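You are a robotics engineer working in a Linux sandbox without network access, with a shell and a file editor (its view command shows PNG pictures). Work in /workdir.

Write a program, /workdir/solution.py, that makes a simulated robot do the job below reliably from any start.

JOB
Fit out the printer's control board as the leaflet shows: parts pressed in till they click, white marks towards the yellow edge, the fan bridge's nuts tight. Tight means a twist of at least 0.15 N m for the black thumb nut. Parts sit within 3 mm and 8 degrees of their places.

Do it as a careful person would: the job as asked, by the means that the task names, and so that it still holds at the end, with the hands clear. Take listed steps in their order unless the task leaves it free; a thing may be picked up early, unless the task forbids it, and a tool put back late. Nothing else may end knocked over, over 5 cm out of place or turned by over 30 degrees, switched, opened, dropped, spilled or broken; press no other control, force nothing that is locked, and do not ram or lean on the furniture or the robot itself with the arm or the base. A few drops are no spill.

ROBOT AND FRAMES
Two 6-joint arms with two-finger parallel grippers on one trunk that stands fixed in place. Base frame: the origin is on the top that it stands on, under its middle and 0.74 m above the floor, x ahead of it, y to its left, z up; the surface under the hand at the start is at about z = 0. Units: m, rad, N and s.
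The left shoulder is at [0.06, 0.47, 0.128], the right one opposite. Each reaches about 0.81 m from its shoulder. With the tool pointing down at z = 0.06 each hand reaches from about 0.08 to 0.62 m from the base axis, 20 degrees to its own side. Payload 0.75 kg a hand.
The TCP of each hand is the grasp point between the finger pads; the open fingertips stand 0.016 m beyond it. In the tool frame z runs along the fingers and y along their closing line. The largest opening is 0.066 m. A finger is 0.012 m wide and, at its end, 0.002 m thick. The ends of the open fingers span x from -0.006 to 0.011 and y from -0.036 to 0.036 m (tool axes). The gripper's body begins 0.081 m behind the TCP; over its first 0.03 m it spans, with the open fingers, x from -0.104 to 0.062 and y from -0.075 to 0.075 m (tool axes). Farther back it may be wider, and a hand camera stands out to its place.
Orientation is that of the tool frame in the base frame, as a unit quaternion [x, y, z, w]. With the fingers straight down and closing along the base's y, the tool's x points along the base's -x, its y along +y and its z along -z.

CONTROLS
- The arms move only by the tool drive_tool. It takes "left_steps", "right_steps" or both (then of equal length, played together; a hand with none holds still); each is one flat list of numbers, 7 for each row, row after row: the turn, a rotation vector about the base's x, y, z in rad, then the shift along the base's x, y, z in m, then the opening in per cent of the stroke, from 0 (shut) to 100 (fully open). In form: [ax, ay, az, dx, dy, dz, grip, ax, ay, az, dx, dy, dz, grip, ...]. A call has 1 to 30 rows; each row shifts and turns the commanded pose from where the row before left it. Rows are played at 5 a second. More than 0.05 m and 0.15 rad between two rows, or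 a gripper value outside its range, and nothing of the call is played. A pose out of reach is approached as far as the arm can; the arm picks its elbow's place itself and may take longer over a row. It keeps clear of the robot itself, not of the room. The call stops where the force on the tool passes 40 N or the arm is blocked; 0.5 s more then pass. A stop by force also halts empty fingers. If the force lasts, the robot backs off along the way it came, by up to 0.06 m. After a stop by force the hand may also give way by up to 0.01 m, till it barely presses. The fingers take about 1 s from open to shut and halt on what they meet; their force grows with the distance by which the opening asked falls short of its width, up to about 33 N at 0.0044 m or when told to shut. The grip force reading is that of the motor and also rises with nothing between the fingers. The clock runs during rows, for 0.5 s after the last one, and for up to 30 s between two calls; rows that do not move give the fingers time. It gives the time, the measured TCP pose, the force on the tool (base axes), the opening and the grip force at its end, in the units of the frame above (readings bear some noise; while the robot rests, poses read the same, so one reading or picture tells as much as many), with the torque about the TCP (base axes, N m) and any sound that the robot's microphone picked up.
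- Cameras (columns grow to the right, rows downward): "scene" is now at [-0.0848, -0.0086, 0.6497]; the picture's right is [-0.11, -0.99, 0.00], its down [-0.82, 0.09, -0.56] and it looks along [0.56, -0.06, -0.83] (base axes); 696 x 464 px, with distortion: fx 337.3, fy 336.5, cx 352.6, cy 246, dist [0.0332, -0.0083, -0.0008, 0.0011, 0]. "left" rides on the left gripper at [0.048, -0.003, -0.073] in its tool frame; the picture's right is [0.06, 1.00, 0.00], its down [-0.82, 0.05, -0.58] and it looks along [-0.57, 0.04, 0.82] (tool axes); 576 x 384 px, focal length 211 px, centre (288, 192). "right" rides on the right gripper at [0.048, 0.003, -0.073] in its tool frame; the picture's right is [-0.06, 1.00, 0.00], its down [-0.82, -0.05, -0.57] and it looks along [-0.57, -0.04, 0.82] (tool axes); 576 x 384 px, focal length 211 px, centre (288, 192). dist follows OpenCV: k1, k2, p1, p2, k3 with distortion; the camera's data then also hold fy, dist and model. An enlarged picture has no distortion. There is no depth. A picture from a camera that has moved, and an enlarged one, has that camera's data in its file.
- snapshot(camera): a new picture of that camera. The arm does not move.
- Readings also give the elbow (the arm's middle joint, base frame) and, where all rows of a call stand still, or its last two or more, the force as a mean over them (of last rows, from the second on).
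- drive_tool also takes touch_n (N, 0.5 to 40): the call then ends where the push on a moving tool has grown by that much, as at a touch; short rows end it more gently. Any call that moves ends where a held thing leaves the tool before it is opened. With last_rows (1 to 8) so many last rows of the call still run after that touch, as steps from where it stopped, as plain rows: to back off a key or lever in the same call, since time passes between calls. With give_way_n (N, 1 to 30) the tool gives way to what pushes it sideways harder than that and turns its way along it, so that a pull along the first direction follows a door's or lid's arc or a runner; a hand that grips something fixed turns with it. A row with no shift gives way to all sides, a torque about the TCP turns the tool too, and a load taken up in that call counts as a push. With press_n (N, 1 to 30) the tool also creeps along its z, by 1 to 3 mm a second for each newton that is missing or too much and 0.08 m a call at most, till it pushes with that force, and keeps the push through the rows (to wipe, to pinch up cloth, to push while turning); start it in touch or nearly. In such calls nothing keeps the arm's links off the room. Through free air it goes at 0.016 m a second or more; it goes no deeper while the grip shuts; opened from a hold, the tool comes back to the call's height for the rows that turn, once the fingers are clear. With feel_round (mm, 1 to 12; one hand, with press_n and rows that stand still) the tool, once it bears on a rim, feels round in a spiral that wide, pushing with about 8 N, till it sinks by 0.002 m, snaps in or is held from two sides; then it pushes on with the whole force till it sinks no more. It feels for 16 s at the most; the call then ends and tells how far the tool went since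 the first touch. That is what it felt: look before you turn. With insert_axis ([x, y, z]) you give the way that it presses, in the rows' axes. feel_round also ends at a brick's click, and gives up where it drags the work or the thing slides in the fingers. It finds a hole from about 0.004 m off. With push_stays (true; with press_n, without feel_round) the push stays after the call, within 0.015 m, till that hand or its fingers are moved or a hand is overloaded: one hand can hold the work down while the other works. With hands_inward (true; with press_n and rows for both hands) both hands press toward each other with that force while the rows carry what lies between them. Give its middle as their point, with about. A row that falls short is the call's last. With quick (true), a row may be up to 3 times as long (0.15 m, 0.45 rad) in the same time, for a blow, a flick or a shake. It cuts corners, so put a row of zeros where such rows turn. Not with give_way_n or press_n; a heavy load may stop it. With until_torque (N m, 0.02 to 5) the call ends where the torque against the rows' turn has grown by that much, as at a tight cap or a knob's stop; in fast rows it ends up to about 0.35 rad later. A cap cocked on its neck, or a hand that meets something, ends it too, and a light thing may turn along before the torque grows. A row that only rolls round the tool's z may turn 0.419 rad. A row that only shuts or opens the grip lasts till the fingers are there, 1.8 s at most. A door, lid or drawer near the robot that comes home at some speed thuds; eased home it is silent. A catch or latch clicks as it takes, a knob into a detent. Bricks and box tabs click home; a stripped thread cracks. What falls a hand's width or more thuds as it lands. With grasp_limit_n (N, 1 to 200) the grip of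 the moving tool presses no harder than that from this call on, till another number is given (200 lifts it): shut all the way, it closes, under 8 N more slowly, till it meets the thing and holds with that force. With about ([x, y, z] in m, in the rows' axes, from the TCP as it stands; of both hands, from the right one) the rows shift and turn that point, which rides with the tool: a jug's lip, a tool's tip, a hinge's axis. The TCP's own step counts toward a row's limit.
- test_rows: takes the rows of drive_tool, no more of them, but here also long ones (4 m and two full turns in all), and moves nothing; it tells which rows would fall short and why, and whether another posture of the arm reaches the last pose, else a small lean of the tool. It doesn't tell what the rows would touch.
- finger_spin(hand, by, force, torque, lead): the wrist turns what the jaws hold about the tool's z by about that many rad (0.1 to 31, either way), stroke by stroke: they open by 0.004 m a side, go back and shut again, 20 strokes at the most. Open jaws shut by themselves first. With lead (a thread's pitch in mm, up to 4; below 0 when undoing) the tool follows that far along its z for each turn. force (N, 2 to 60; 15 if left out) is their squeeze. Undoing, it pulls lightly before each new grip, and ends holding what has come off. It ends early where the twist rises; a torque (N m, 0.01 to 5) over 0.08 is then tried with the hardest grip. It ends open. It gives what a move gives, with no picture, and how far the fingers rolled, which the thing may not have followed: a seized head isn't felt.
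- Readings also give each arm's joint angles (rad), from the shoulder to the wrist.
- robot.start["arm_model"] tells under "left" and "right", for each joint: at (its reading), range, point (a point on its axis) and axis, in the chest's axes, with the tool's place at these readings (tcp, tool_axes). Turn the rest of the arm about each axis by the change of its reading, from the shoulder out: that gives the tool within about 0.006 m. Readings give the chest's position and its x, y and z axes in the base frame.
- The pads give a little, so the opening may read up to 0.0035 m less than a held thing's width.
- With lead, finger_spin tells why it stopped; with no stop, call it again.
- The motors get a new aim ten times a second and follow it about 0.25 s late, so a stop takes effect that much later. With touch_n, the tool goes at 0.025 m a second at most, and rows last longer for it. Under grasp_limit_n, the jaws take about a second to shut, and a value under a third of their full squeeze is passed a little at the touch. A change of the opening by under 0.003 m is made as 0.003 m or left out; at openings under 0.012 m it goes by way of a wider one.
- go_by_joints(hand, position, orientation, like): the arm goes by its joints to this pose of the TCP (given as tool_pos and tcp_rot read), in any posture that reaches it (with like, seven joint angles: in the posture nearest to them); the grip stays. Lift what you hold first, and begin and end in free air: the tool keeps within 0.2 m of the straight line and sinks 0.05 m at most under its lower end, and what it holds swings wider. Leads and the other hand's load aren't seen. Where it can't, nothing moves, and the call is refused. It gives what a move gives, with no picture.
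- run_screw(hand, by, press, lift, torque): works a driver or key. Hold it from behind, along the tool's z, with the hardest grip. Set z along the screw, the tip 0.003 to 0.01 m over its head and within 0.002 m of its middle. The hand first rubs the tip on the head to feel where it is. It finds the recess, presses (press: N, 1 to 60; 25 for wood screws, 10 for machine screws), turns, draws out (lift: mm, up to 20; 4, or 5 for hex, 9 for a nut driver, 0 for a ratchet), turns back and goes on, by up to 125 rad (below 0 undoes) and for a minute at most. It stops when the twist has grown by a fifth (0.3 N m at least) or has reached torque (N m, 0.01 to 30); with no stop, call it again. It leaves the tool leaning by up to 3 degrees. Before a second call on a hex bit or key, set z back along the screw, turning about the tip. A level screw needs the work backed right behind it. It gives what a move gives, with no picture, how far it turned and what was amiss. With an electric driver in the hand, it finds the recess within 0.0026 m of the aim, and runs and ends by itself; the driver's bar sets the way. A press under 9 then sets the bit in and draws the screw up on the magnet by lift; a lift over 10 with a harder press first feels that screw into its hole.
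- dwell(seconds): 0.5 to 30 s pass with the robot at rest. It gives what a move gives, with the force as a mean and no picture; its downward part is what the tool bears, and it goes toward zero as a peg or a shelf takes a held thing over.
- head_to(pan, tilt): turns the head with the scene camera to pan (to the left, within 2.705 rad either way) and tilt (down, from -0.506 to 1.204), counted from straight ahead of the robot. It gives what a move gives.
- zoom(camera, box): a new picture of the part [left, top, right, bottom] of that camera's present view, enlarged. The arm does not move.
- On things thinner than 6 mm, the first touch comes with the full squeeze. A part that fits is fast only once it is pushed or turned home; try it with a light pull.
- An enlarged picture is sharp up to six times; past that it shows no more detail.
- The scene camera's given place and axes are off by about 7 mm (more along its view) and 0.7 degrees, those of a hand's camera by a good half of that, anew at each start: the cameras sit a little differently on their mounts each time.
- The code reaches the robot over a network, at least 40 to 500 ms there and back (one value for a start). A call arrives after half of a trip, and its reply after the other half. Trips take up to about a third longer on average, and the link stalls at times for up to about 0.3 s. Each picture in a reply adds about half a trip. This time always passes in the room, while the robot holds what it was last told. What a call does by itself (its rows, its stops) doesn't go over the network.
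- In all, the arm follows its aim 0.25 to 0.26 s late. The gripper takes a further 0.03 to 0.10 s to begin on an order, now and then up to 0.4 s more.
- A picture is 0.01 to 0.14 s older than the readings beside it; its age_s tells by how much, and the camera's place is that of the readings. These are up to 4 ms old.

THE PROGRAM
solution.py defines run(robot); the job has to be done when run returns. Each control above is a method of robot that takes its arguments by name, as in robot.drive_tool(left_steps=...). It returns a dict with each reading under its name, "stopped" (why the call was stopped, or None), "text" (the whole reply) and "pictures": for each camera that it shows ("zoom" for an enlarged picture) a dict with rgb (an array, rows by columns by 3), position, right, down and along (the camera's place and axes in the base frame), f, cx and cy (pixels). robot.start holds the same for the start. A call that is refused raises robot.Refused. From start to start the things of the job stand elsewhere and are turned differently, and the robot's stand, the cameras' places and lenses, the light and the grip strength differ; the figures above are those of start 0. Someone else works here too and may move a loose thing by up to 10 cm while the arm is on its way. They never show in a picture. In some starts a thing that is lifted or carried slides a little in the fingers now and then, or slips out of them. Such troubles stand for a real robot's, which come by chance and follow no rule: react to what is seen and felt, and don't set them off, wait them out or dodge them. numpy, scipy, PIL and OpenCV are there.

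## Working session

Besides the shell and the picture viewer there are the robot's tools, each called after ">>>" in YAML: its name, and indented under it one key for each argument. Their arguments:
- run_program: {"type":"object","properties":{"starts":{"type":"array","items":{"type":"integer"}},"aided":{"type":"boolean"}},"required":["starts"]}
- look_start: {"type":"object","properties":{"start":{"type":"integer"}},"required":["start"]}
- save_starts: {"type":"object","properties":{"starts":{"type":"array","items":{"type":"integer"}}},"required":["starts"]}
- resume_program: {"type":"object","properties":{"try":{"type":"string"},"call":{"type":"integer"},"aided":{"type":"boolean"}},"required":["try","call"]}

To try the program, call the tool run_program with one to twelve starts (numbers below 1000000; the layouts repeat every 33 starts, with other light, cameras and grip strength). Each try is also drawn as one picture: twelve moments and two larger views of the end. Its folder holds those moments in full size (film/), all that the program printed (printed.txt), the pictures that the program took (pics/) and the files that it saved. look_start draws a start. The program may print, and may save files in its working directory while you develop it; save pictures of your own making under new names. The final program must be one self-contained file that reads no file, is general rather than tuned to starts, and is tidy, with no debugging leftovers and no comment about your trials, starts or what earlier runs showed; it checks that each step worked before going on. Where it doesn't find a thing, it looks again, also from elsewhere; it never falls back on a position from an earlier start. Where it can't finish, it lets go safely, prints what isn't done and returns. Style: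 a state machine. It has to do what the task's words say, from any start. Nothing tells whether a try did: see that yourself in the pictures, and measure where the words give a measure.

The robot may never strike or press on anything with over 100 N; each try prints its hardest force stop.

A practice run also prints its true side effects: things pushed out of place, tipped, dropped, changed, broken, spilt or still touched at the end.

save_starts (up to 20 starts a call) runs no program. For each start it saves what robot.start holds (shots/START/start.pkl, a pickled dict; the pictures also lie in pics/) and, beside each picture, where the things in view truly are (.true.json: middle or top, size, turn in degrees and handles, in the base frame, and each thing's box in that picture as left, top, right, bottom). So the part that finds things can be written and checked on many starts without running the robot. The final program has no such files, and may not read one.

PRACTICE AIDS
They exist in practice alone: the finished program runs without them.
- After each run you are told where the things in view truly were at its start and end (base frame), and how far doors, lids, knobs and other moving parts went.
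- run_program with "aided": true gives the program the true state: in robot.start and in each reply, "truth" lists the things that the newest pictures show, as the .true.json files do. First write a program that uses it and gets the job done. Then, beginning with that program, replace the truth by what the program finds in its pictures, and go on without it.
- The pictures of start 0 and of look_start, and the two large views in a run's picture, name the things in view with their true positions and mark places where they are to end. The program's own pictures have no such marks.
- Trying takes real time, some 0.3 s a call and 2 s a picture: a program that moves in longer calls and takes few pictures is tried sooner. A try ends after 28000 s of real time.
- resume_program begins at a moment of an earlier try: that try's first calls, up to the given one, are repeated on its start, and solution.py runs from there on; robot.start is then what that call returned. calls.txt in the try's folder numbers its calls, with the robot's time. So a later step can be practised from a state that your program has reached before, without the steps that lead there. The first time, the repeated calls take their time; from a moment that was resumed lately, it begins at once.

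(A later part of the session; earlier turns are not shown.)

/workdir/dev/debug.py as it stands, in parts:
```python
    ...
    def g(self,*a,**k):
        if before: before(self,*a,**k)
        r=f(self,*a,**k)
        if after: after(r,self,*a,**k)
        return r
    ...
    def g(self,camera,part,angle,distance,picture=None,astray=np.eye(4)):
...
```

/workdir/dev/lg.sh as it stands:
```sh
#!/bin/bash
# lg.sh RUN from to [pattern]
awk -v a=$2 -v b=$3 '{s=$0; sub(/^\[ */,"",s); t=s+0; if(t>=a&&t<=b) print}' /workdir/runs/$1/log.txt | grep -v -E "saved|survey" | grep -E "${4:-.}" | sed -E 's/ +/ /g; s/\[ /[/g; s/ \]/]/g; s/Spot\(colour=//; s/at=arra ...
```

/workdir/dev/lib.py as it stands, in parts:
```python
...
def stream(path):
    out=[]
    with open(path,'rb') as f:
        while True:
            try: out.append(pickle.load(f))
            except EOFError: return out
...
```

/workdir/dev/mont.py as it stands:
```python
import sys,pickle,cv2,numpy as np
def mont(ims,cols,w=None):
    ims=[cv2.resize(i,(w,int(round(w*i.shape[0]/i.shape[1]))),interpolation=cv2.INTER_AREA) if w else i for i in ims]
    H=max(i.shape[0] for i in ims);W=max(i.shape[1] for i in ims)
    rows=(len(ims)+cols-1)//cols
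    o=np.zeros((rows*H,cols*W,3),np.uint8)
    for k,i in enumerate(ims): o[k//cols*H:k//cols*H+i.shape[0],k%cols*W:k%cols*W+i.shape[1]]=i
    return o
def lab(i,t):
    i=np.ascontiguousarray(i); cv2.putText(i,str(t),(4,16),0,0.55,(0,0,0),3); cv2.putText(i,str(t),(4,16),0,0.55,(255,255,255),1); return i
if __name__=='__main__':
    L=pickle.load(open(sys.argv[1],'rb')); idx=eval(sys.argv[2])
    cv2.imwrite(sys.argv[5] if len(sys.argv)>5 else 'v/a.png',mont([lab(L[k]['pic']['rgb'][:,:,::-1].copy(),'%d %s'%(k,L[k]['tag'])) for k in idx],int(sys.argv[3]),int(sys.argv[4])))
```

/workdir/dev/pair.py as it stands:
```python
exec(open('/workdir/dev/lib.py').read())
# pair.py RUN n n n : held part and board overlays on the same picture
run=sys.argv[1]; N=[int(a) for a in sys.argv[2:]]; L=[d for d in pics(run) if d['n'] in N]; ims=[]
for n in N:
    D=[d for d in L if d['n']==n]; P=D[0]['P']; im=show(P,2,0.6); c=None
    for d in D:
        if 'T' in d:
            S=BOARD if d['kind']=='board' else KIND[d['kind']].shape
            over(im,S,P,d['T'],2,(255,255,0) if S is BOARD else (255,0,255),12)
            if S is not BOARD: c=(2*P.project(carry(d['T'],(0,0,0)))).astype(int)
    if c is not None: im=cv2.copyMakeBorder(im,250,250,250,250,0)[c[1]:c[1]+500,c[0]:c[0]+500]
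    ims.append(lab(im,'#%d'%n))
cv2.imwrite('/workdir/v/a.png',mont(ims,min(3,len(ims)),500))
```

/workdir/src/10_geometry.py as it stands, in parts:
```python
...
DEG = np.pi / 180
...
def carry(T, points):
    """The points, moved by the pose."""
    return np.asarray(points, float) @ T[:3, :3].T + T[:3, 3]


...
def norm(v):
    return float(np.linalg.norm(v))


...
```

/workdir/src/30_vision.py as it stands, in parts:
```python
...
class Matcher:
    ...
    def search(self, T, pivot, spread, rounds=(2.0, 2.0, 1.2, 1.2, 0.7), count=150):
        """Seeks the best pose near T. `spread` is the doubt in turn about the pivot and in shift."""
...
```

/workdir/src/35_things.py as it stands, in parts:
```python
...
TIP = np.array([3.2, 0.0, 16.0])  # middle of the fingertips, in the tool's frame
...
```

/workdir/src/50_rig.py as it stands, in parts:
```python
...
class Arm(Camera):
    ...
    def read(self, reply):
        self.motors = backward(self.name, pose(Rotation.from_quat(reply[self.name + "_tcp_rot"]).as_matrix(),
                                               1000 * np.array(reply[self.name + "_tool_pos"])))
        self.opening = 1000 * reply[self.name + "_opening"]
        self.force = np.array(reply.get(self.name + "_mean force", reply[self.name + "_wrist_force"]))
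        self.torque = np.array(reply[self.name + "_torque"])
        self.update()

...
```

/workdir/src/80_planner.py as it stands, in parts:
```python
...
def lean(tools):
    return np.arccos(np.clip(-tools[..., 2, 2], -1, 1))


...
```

View /workdir/v/a.png

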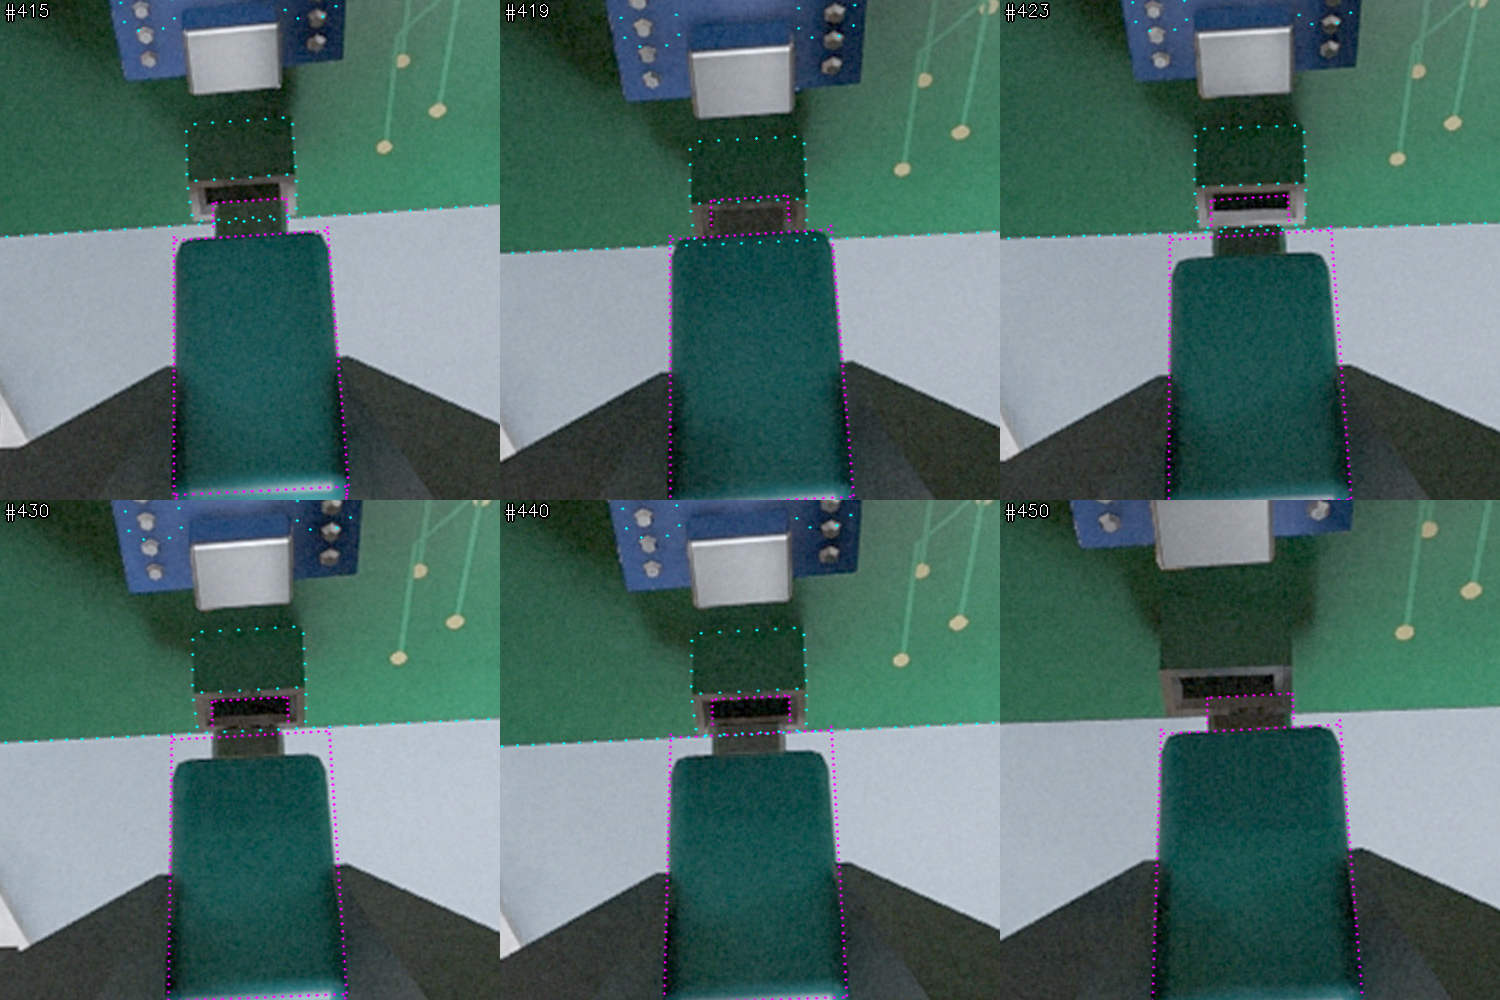

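```bash
cd /workdir; W=150 dev/lg.sh 036_start38 360 412 | grep -v "reply drive_tool None" | tail -22;  python3 dev/pair.py 036_start38 236 240 243 256 261 264
```

```text
[368 #216] STATE inspect gold driver cpu 16
[368 #217] watch left gold driver OK e 0.86 c 0.96 seen 316 sure 290 turned 0.6 side 0.7 depth -0.2 (raw -1.2 0.0deg) sd 0.9
[368 #217] next grasp (3.9) z [0. 0.26 -0.97] y [1. 0. 0.] tip [2.8 -3.21 11.56] w 13.9 c 2.93 | held z [-0.01 1. -0.] y [1. 0.01 -0.01] tip [-0.08 1.
[368 #217] STATE hand_over gold driver cpu 16
[368 #217] meeting [146.7 51.65 121.42] [-1.01 0.12 2.1 -1.25 0.91 -1.72]
[383 #222] watch left gold driver OK e 0.82 c 0.97 seen 325 sure 290 turned 0.4 side 0.1 depth -0.1 (raw -0.9 0.4deg) sd 0.9
[383 #222] hands e 0.62 seen 89 [0.12 0.09 0.15] [0.61 0.12 -1.17] sd [0.98 0.14 0.48]
[383 #223] watch right gold driver OK e 0.79 c 0.96 seen 133 sure 290 turned 0.4 side 1.2 depth -0.2 (raw -0.6 0.2deg) sd 0.7
[385 #224] settled True [-0.16 -0.13 -0.05 -0.35 0.23 -0.02]
[390 #228] settled True [0.22 0.1 0.42 -0.25 -0.98 0.07]
[391 #229] grip right 0.0 -> 12.9
[392 #230] grip left 30.5 -> 30.4
[394 #231] STATE inspect gold driver cpu 17
[394 #232] watch right gold driver OK e 0.88 c 0.97 seen 100 sure 290 turned 0.6 side 0.0 depth -0.1 (raw -1.3 0.0deg) sd 0.9
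[394 #232] next grasp (2.3) None | held z [-0. 0.27 -0.96] y [1. -0.01 -0.] tip [2.8 -3.7 11.68] w 14.1 c 0.00
[394 #232] STATE insert gold driver cpu 17
[407 #236] watch right gold driver OK e 0.73 c 0.94 seen 95 sure 290 turned 0.2 side 0.1 depth -0.0 (raw -0.2 0.4deg) sd 0.9
[407 #236] sight e 0.67 seen 434 board off [0.13 -0.21 0.07] [0.11 0.74 0.29] => turn [-0.5 0.72 0.02] end [-0.88 -0.16 2.92]
[408 #237] settled True [0.01 0.27 -0.16 0.01 0.2 -0.72]
[411 #239] push 4 F [-1.7 -1.54 0.33] turn [-1.54 0.09 0.07] end [0.42 -5.42 -8.91] open 12.9
[411 #240] watch right gold driver OK e 0.69 c 0.94 seen 99 sure 290 turned 0.3 side 0.1 depth -0.0 (raw -0.2 0.2deg) sd 0.9
[411 #240] sight e 0.77 seen 479 board off [0.2 0.13 -0.02] [-0.24 0.68 -0.27] => turn [-1.68 -0.49 0.13] end [0.96 -5.4 -8.32]Traceback (most recent call last):
  File "/workdir/dev/pair.py", line 5, in <module>
    D=[d for d in L if d['n']==n]; P=D[0]['P']; im=show(P,2,0.6); c=None
                                     ~^^^
IndexError: list index out of range
```

View /workdir/v/a.png

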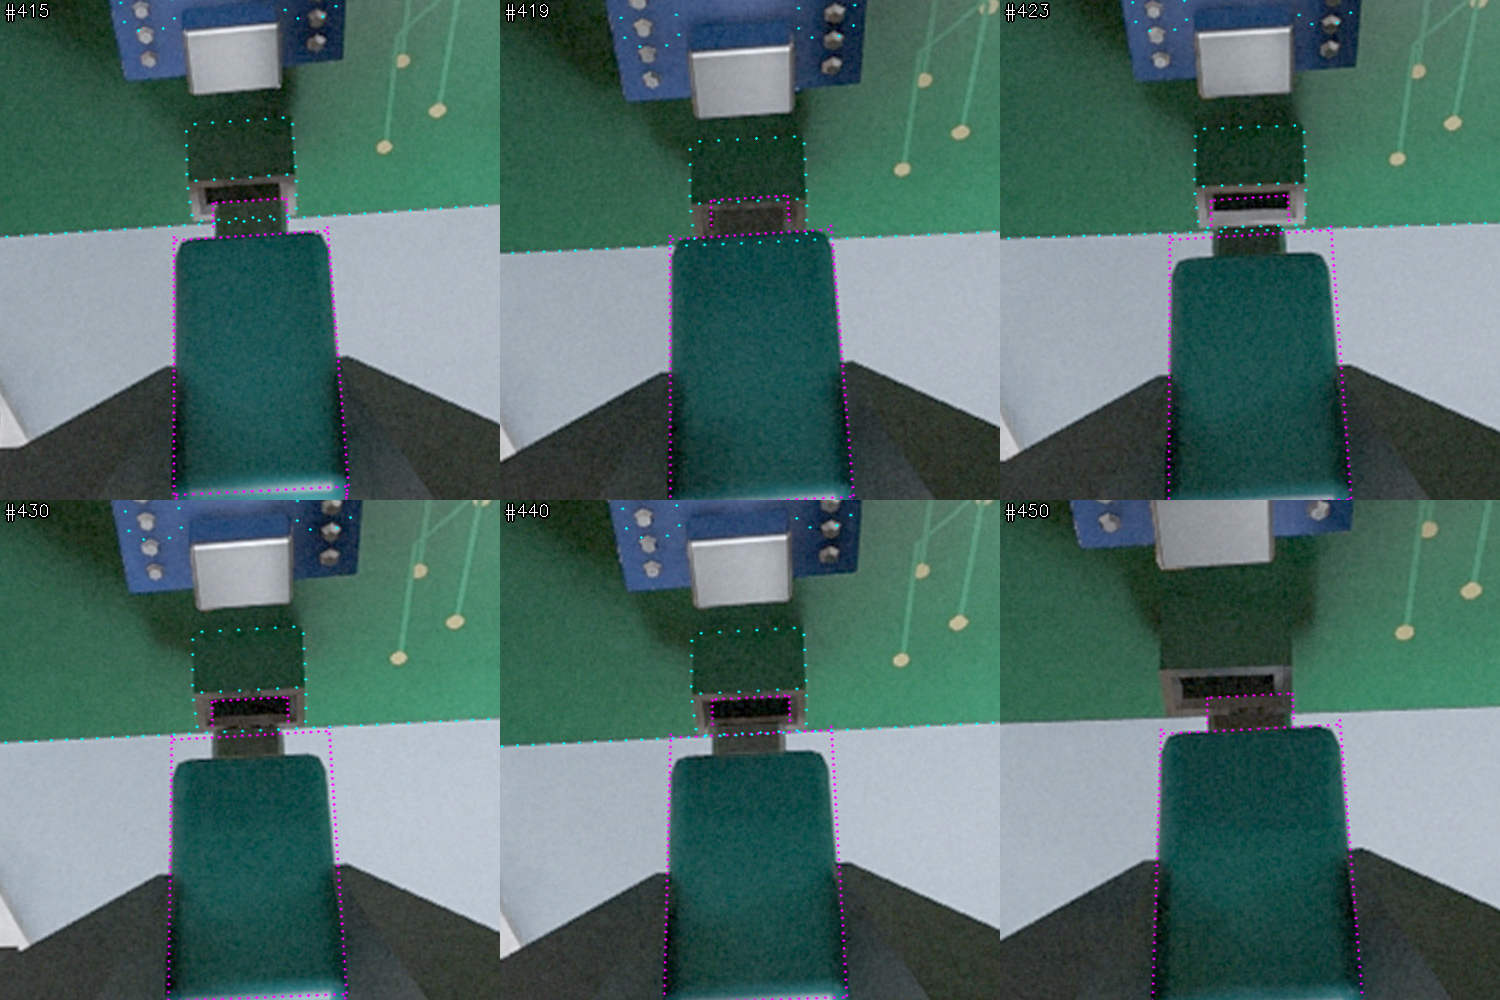

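```bash
cd /workdir; python3 dev/pair.py 036_start38 236 240 261; cat dev/cl.py; python3 dev/cl.py 036_start38 233 243 right
```

```text
exec(open('/workdir/dev/lib.py').read())
run,a,b,h=sys.argv[1],int(sys.argv[2]),int(sys.argv[3]),sys.argv[4]
for c in stream('/workdir/runs/%s/calls.pkl'%run):
    if a<=c['n']<=b:
        A=c['arms'][h]; k={k:(v if np.isscalar(v) else len(v)//7 if 'steps' in k else v) for k,v in c['args'].items()}
        print(c['n'],'%.0f'%c['clock'],c['control'][:6],*['%s=%s'%(x[:5],y) for x,y in k.items() if x!='hand'],'|',A['tool'][:3,3].round(1),'z',A['tool'][:3,2].round(3),'q6 %.2f'%A['joints'][5],'F',A['force'].round(0),'T %.2f'%A['torque'][2],'o %.1f'%A['opening'],(c['stopped'] or '')[:30])
233 400 drive_ left_=22 | [151.1  30.8 141.2] z [-0.29  0.51 -0.81] q6 -0.29 F [-0.  1. -1.] T -0.05 o 12.9 
234 406 drive_ right=27 | [389.9  39.5 131.5] z [-0.01  0.21 -0.98] q6 2.55 F [-2. -3. -0.] T 0.03 o 12.9 
235 407 drive_ right=3 | [390.1  40.3 106.8] z [-0.01  0.26 -0.96] q6 2.52 F [7. 9. 1.] T 0.00 o 12.9 
237 408 drive_ right=2 | [390.7  39.8 106.9] z [ 0.    0.28 -0.96] q6 2.51 F [6. 9. 2.] T 0.02 o 12.9 
238 410 drive_ right=4 | [390.7  39.8 105.5] z [ 0.01  0.27 -0.96] q6 2.51 F [0. 1. 2.] T 0.03 o 12.9 
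239 411 drive_ right=3 | [391.   35.6  95.2] z [ 0.    0.24 -0.97] q6 2.51 F [-2. -2.  0.] T -0.02 o 12.9 
241 413 drive_ right=2 | [390.9  35.6  94.1] z [ 0.    0.24 -0.97] q6 2.51 F [-4. -6. -3.] T -0.03 o 12.9 
242 414 drive_ right=6 | [391.1  35.6 106.4] z [-0.    0.24 -0.97] q6 2.52 F [-6. -8. -2.] T 0.02 o 12.9 
```

View /workdir/v/a.png

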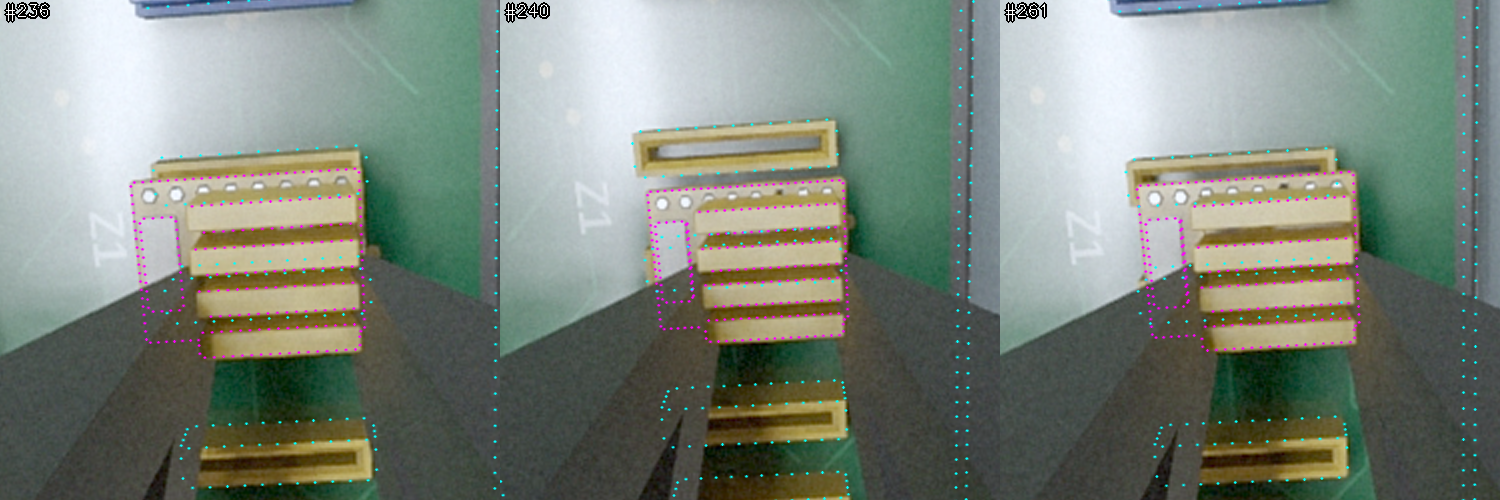

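```bash
cd /workdir; cat > /tmp/a.py <<'E'
exec(open('/workdir/dev/lib.py').read())
import re
rows=[]
for s in range(33,41):
    run='036_start%d'%s; C={c['n']:c for c in stream('/workdir/runs/%s/calls.pkl'%run)}; L=open('/workdir/runs/%s/log.txt'%run).read().split('\n'); L=[l for l in L if 'reply' not in l]
    st=''
    for i,l in enumerate(L):
        if 'STATE' in l: st=l.split('STATE')[1].split(' cpu')[0]
        if 'push 4 ' in l and 'insert' in st and 'settled' in L[i-1]:
            n=int(re.search(r'#(\d+)',l)[1]); end=np.array(re.search(r'end \[(.*?)\]',l)[1].split(),float)
            h=[k[:-6] for k in C[n]['args'] if 'steps' in k][0]; P=[carry(C[k]['arms'][h]['tool'],TIP) for k in (n-2,n-1,n)] if n-2 in C else None
            if P is None: continue
            nxt=[x for x in L[i+1:i+12] if 'STATE' in x or 'settled' in x][:1]; ok=bool(nxt) and 'release' in nxt[0]
            rows.append((ok,P[0][2]-P[1][2],norm((P[1]-P[0])[:2]),P[1][2]-P[2][2],norm((P[2]-P[1])[:2]),end[2]+P[1][2]-P[2][2],C[n]['arms'][h]['joints'][2],lean(C[n]['arms'][h]['tool'])/DEG,'stick' in st))
R=np.array(rows); print(len(R))
for name,col,edges in (('height before push',5,(-9,-2,-1,0,1,2,9)),('side in move',2,(0,.4,.8,1.2,2,9)),('side in push',4,(0,.4,.8,1.5,3,19)),('elbow',6,(0,.6,.8,1,1.3,3)),('lean',7,(0,5,10,20,40)),('stick',8,(0,1,2))):
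    print(name,'  '.join('%g..%g: %d/%d'%(a,b,R[(R[:,col]>=a)&(R[:,col]<b),0].sum(),((R[:,col]>=a)&(R[:,col]<b)).sum()) for a,b in zip(edges,edges[1:])))
E
python3 /tmp/a.py
```

```text
211
height before push -9..-2: 7/19  -2..-1: 17/33  -1..0: 49/73  0..1: 32/59  1..2: 10/21  2..9: 2/6
side in move 0..0.4: 26/36  0.4..0.8: 37/54  0.8..1.2: 26/44  1.2..2: 20/49  2..9: 8/28
side in push 0..0.4: 55/83  0.4..0.8: 26/42  0.8..1.5: 29/40  1.5..3: 7/24  3..19: 0/22
elbow 0..0.6: 1/9  0.6..0.8: 13/46  0.8..1: 31/61  1..1.3: 41/57  1.3..3: 31/38
lean 0..5: 91/110  5..10: 1/13  10..20: 23/78  20..40: 2/10
stick 0..1: 110/170  1..2: 7/41
```

```bash
cd /workdir; W=150 dev/lg.sh 036_start38 430 650 "settled|push|sight|STATE" | sed -E 's/sight e ([0-9.]+) seen [0-9]+ board off \[.*\] \[.*\] => turn \[.*\] end/see/; s/push ([0-9]+) F \[.*\] turn \[.*\] end/p\1/; s/ open.*//; s/settled (T|F)[a-z]+ \[[^ ]+ [^ ]+ [^ ]+ /set\1[/; s/^\[[0-9]+ #[0-9]+\] //; s/([0-9]\.[0-9])[0-9]/\1/g' | tr '\n' ' ' | sed 's/set/\nset/g'
```

```text
setT[0.3 0.1 0.6] p4 [1.8 -0.5 -1.7] see [1.9 -0.9 -1.9] p9 [1.7 -1.5 -2.7] p14 [1.8 -3.6 -2.5] see [1.9 -1.1 1.8] 
setT[0.4 0.0 0.1] p4 [1.0 -2.0 -0.0] see [1.0 -1.8 -0.3] see [-1.1 -3.1 -0.4] 
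setF[1.4 0.2 -11.1] p4 [2.3 1.0 -9.8] see [2.1 1.3 -9.8] p9 [2.1 1.7 -10.5] p14 [2.2 1.6 -10.5] p18 [1.9 0.9 -13.5] p22 [2.7 -0.3 -16.8] p25 [3.7 0.3 -15.3] see [1.5 3.8 0.6] 
setT[-0.4 -0.0 1.3] p4 [-1.0 -3.2 -5.7] see [-0.9 -3.4 -5.6] see [-1.8 -6.2 6.2] 
setT[0.1 -0.5 0.4] p4 [-0.1 -3.7 -7.8] see [0.0 -2.0 -7.4] p9 [-0.3 -3.3 -7.5] p14 [-0.5 -3.4 -7.6] p18 [-2.2 -4.7 -11.9] STATE recover gold driver cpu 20 STATE inspect gold driver cpu 20 STATE insert gold driver cpu 20 see [-0.4 -1.0 9.8] 
setT[0.0 -0.4 -0.3] p4 [-0.4 -3.6 -7.7] see [-0.2 -3.7 -7.7] see [-1.9 -3.6 5.7] 
setT[0.2 -0.3 -1.2] p4 [-0.2 -3.4 -7.7] see [-0.1 -3.5 -7.9] see [-1.7 -3.9 -2.1] 
setT[-0.1 -0.1 1.2] p4 [0.0 -3.2 -7.5] see [0.1 -3.3 -7.6] see [-0.6 -2.1 4.6] 
setT[-0.3 -0.3 -0.4] p4 [-1.5 -2.4 -7.1] see [-1.7 -2.4 -6.9] see [-1.7 -5.0 4.2] 
setT[-0.7 -0.3 1.4] p4 [0.1 -2.6 -5.8] see [-0. -2.6 -5.8] see [0.0 -0.1 4.3] 
setT[0.3 0.3 0.1] p4 [-2.5 -1.5 -7.1] see [-2.3 -1.3 -7.0] see [-1.9 -6.0 2.1] 
setT[0.4 0.1 -0.7] p4 [-3. -2.1 -8.4] see [-3.0 -2.0 -8.1] STATE recover gold driver cpu 23 STATE inspect gold driver cpu 23 STATE insert gold driver cpu 23 see [0.7 1.2 8.6] 
setF[0.4 1.0 2.3] p4 [-3.0 -3.1 -5.5] see [-3. -3.7 -5.7] see [-4. -4.1 4.4] 
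setT[0.1 0.1 0.7] p4 [0.1 -3.2 -7.3] see [0.0 -3.4 -7.3] see [-1.7 -3.6 -6.1] 
setF[-1.1 -0.6 0.6] p4 [-1.1 -3.4 -6.4] see [-1.2 -3.4 -6.8] see [-2.5 -3.1 1.8] 
setT[-0.0 0.4 1.5] p4 [-0.3 -2.8 -6.1] see [0. -2.6 -6.0] see [-0.5 -5.3 1.0] 
setT[0.1 -0.0 -0.4] p4 [-0.5 -1.4 -2.0] see [-0.3 -1.4 -2.1] p9 [-0.3 -1.8 -2.2] p14 [-1.1 -4.5 -5.9] see [-2.3 -1.4 3.4] 
setT[-0.1 0.3 1.3] p4 [-0.2 -1.6 -5.0] see [0.0 -1.1 -5.0] p9 [-0.5 -0.9 -4.9] p14 [-1.3 -3.1 -6.6] p18 [-1.1 -8.9 -9.3] see [1.4 -3.3 15.1] STATE recover gold driver cpu 26 STATE inspect gold driver cpu 26 STATE put_down gold driver cpu 26 
```

```bash
cd /workdir; W=150 dev/lg.sh 036_start38 440 470 "settled|push|sight|STATE|reply" | cut -c1-130 | head -12; cat > dev/cj.py <<'E'
exec(open('/workdir/dev/lib.py').read())
run,a,b,h=sys.argv[1],int(sys.argv[2]),int(sys.argv[3]),sys.argv[4]
for c in stream('/workdir/runs/%s/calls.pkl'%run):
    if a<=c['n']<=b:
        A=c['arms'][h]; print(c['n'],len(c['args'].get(h+'_steps',[]))//7,carry(A['tool'],TIP).round(1),'q',A['joints'].round(3),'lead',((A['aim']-A['motors'])*1000).round(),'F',A['force'].round(0))
E
python3 dev/cj.py 036_start38 268 290 right
```

```text
[442 #270] settled True [-0.01 0.19 0.3 0.44 0.01 0.16]
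[444 #272] push 4 F [-0.63 -0.04 8.92] turn [-0.53 -0.42 -0.02] end [1.08 -2.05 -0.06] open 12.9
[444 #273] sight e 0.70 seen 439 board off [0.16 0.09 0.11] [-0.82 -0.42 -0.13] => turn [-0.02 -0.29 -0.1] end [1.09 -1.88 -0.34]
[447 #276] sight e 0.71 seen 439 board off [0.15 0.05 0.05] [0.07 1.96 -0.39] => turn [1.81 0.26 -0.3] end [-1.11 -3.13 -0.48]
[455 #283] settled False [-0.3 0.64 -0.04 1.48 0.28 -11.15]
[459 #285] push 4 F [4.49 7.51 12.86] turn [-0.16 -0.17 0.12] end [2.34 1.01 -9.85] open 12.9
[459 #286] sight e 0.72 seen 431 board off [0.18 0.16 0.11] [0.26 1.7 -0.37] => turn [0.32 -0.08 0.03] end [2.12 1.36 -9.86]
[460 #287] push 9 F [0.91 2.01 21.93] turn [-0.24 -0.66 0.04] end [2.14 1.75 -10.53] open 12.9
[462 #288] push 14 F [-1.24 -0.87 25.02] turn [-0.57 -0.99 -0.04] end [2.23 1.67 -10.59] open 12.9
[463 #289] push 18 F [2.78 6.44 29.98] turn [-0.8 -1.08 -0.04] end [1.95 0.93 -13.58] open 12.9
[464 #290] push 22 F [5.47 8.93 36.72] turn [-1.28 -1.42 -0.03] end [2.73 -0.36 -16.88] open 12.9
[465 #291] reply drive_tool stopped in row 2 (right hand): the force on the tool passed its limit at 40 N (the readings are from a
268 2 [390.5  46.6  89.2] q [0.95 0.92 0.53 0.13 1.51 2.52] lead [  2.  15. -15.  -3.  14.   3.] F [6. 8. 2.]
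269 2 [389.2  45.4  87.7] q [0.95 0.91 0.55 0.13 1.51 2.52] lead [  0.  -6. -15.   1.   4.   3.] F [ 7. 10.  2.]
270 2 [389.8  46.2  88.8] q [0.95 0.91 0.54 0.14 1.51 2.53] lead [  2. -18.  15.  -5.  -0.  -5.] F [-3. -5. -0.]
271 3 [391.2  44.5  88.8] q [0.95 0.92 0.54 0.13 1.52 2.52] lead [-2. 12.  1. 12. -4.  9.] F [ 2.  2. -0.]
272 3 [390.8  43.9  86.4] q [0.95 0.91 0.55 0.12 1.51 2.52] lead [ -3. -10. -11.   1.   7.  -4.] F [-1. -0.  9.]
274 2 [390.2  44.3  86.3] q [0.95 0.91 0.57 0.13 1.5  2.52] lead [  1.   6. -12.  -6.   9.  -2.] F [-1. -3. -1.]
275 3 [389.6  44.5  86.3] q [0.95 0.91 0.56 0.13 1.5  2.52] lead [  1.   4. -10.  -8.   6.  -2.] F [-4. -6. -2.]
277 2 [390.1  49.5  89.3] q [0.96 1.04 0.29 0.11 1.66 2.54] lead [ -10. -117.  266.   15. -155.  -15.] F [1. 4. 0.]
278 2 [389.8  46.6  91.1] q [0.96 1.05 0.27 0.1  1.69 2.55] lead [  2.   5.  22.   4. -25.  -6.] F [-2. -3. -0.]
279 2 [390.6  48.1  94.1] q [0.96 1.04 0.26 0.11 1.68 2.55] lead [ -0.  17.  -2. -10.   8.   3.] F [ 1. -1.  0.]
280 2 [392.2  49.4 100.2] q [0.96 1.04 0.26 0.11 1.68 2.55] lead [-2. -6.  7.  5.  4.  2.] F [-2. -2.  1.]
281 2 [392.5  49.4  77.5] q [0.96 1.04 0.32 0.1  1.63 2.54] lead [  1. -22. -55.   4.  39.   4.] F [5. 8. 8.]
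282 3 [388.2  47.3  90.5] q [0.96 1.07 0.23 0.11 1.71 2.55] lead [  1.  -7.  94. -10. -77. -10.] F [ 2.  4. -2.]
283 2 [390.9  47.3 100.7] q [0.96 1.03 0.27 0.11 1.68 2.55] lead [  2.  19. -41.   2.  27.   7.] F [-2. -3. -0.]
284 9 [392.3  48.2  85.2] q [0.96 1.06 0.25 0.11 1.68 2.54] lead [ -2. -48.  20.   0.   0.   7.] F [-1. -2.  1.]
285 3 [393.   49.2  77.1] q [0.96 1.03 0.35 0.1  1.62 2.54] lead [  1.  19. -89.  -0.  60.  -2.] F [ 4.  8. 13.]
287 3 [392.8  49.7  76.5] q [0.97 1.05 0.31 0.09 1.64 2.54] lead [ -6.  39. -46.   3.  50.  -5.] F [ 1.  2. 22.]
288 3 [392.8  49.7  76.5] q [0.97 1.06 0.29 0.08 1.65 2.54] lead [-6. 33. 24. -7. 11. -5.] F [-1. -1. 25.]
289 3 [392.5  49.1  73.6] q [0.97 1.04 0.34 0.08 1.62 2.54] lead [ -6.  77. -40. -12.  53.  -3.] F [ 3.  6. 30.]
290 3 [393.2  47.9  70.3] q [0.97 1.03 0.36 0.07 1.61 2.54] lead [ -7.  95. -63.  -9.  72.  -2.] F [ 5.  9. 37.]
```

```bash
cd /workdir; cat > dev/pushes.py <<'E'
import re,sys,numpy as np
np.set_printoptions(precision=1,suppress=True,linewidth=200)
V=lambda l,k='end':np.array(re.search(k+r' \[(.*?)\]',l)[1].split(),float)
seqs=[]
for run in sys.argv[1:]:
    st='';cur=None;last=None
    for l in open('/workdir/runs/%s/log.txt'%run):
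        if 'STATE' in l:
            if cur: cur['rel']='release' in l
            st=l.split('STATE')[1].split(' cpu')[0]; cur=None
        if 'insert' not in st: continue
        if 'sight' in l: last=V(l); cur=None
        if 'snap' in l and cur: cur['snap']=True
        m=re.search(r'push (\d+) F',l)
        if m and m[1]!='4':
            if cur is None: cur=dict(kind=st[8:],first=last,p=[],snap=False,rel=False,run=run[-2:]); seqs.append(cur)
            cur['p'].append(V(l))
K={}
for s in seqs: K.setdefault(s['kind'].split()[-1],[]).append(s)
for k,S in K.items():
    g=[s for s in S if s['snap']]; b=[s for s in S if not s['snap']]
    lat=np.array([np.hypot(*s['first'][:2]) for s in g]); 
    print(k,'ok',len(g),'lateral first',np.percentile(lat,(50,90,100)),'first z',np.percentile([s['first'][2] for s in g],(0,50,100)),'deepest before click',np.percentile([min([s['first'][2]]+[p[2] for p in s['p'][:-1]]) for s in g],(0,10,50)),'at click',np.percentile([s['p'][-1][2] for s in g],(0,50,100)),'n',np.bincount([len(s['p']) for s in g])[1:],'slide',np.percentile([max(np.hypot(*(p-s['first'])[:2]) for p in s['p'][:-1] or [s['first']]) for s in g],(90,100)))
    print('    bad',' '.join('(%.1f|%s%s)'%(np.hypot(*s['first'][:2]),','.join('%.0f'%p[2] for p in [s['first']]+s['p']),'R'*s['rel']) for s in b))
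E
python3 dev/pushes.py 036_start3{3,4,5,6,7,8,9} 036_start40
```

```text
driver ok 39 lateral first [0.5 1.  1.5] first z [-2.5 -1.6  0.2] deepest before click [-4.9 -4.5 -3.1] at click [-8.4 -6.8 -5.1] n [ 0 32  5  2] slide [0.8 2.1]
    bad (0.1|-1,-6R) (1.1|-2,-2) (0.8|-1,-1,-6) (0.8|-1,-1,-1) (1.1|-0,-0) (0.6|-0,-0,-0) (1.0|-1,-1) (2.1|-2,-3,-3) (2.5|-10,-11,-11,-14,-17,-15) (2.0|-7,-8,-8,-12) (1.5|-2,-2,-6) (1.1|-5,-5,-7,-9) (1.3|-2,-4,-7) (1.5|-7,-8,-8,-8,-10) (0.3|-1,-3,-7) (1.1|-1,-1) (1.2|0,-2) (1.1|-1,-1)
processor ok 8 lateral first [0.4 0.6 0.8] first z [-1.7 -1.  -0.6] deepest before click [-5.2 -4.3 -3.1] at click [-7.3 -6.  -4.8] n [0 6 2] slide [0.6 0.7]
    bad 
module ok 6 lateral first [0.6 0.9 1.1] first z [-1.7 -1.2 -0.6] deepest before click [-4.  -4.  -3.2] at click [-7.3 -6.4 -5.3] n [0 3 3] slide [0.5 0.6]
    bad (0.5|-1,-1,-1) (1.3|-1,-4,-5,-5,-5,-5R)
stick ok 3 lateral first [0.4 0.7 0.7] first z [-3.2 -2.1 -1.3] deepest before click [-4.8 -4.7 -3.9] at click [-8.6 -7.4 -7.3] n [0 3] slide [1.8 2.1]
    bad (1.1|-1,-3) (1.4|-3,-5) (1.5|-4,-7,-7) (1.0|-6,-8,-9) (0.7|1,-0) (1.1|-1,-4) (0.4|-2,-4) (0.5|-3,-5) (1.4|-7,-7,-8) (0.5|-1,-5R) (0.2|-1,-4) (0.2|-3,-8R) (0.2|-1,-4) (0.4|-2,-4) (0.2|1,1,1) (1.0|-1,-1) (0.6|-0,-0,-0) (0.6|-1,-1,-1) (0.6|-2,-7R) (0.1|-2,-4) (0.3|-1,-4) (0.7|-1,-4) (0.4|-2,-6R)
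relay ok 14 lateral first [0.7 0.9 1. ] first z [-3.5 -2.3  0.5] deepest before click [-6.5 -6.  -5.5] at click [-10.2  -9.5  -4.9] n [ 0  2 11  1] slide [0.6 0.6]
    bad 
fuse ok 20 lateral first [0.5 0.9 1.2] first z [-2.8 -1.4 -0.3] deepest before click [-4.9 -4.2 -3.4] at click [-7.8 -7.1 -5.9] n [ 0 18  2] slide [0.7 0.9]
    bad 
block ok 21 lateral first [0.6 0.7 0.9] first z [-7.  -4.7 -1.3] deepest before click [-8.2 -7.8 -7.1] at click [-9.3 -8.1 -6.5] n [ 0 14  6  1] slide [0.6 0.7]
    bad 
```

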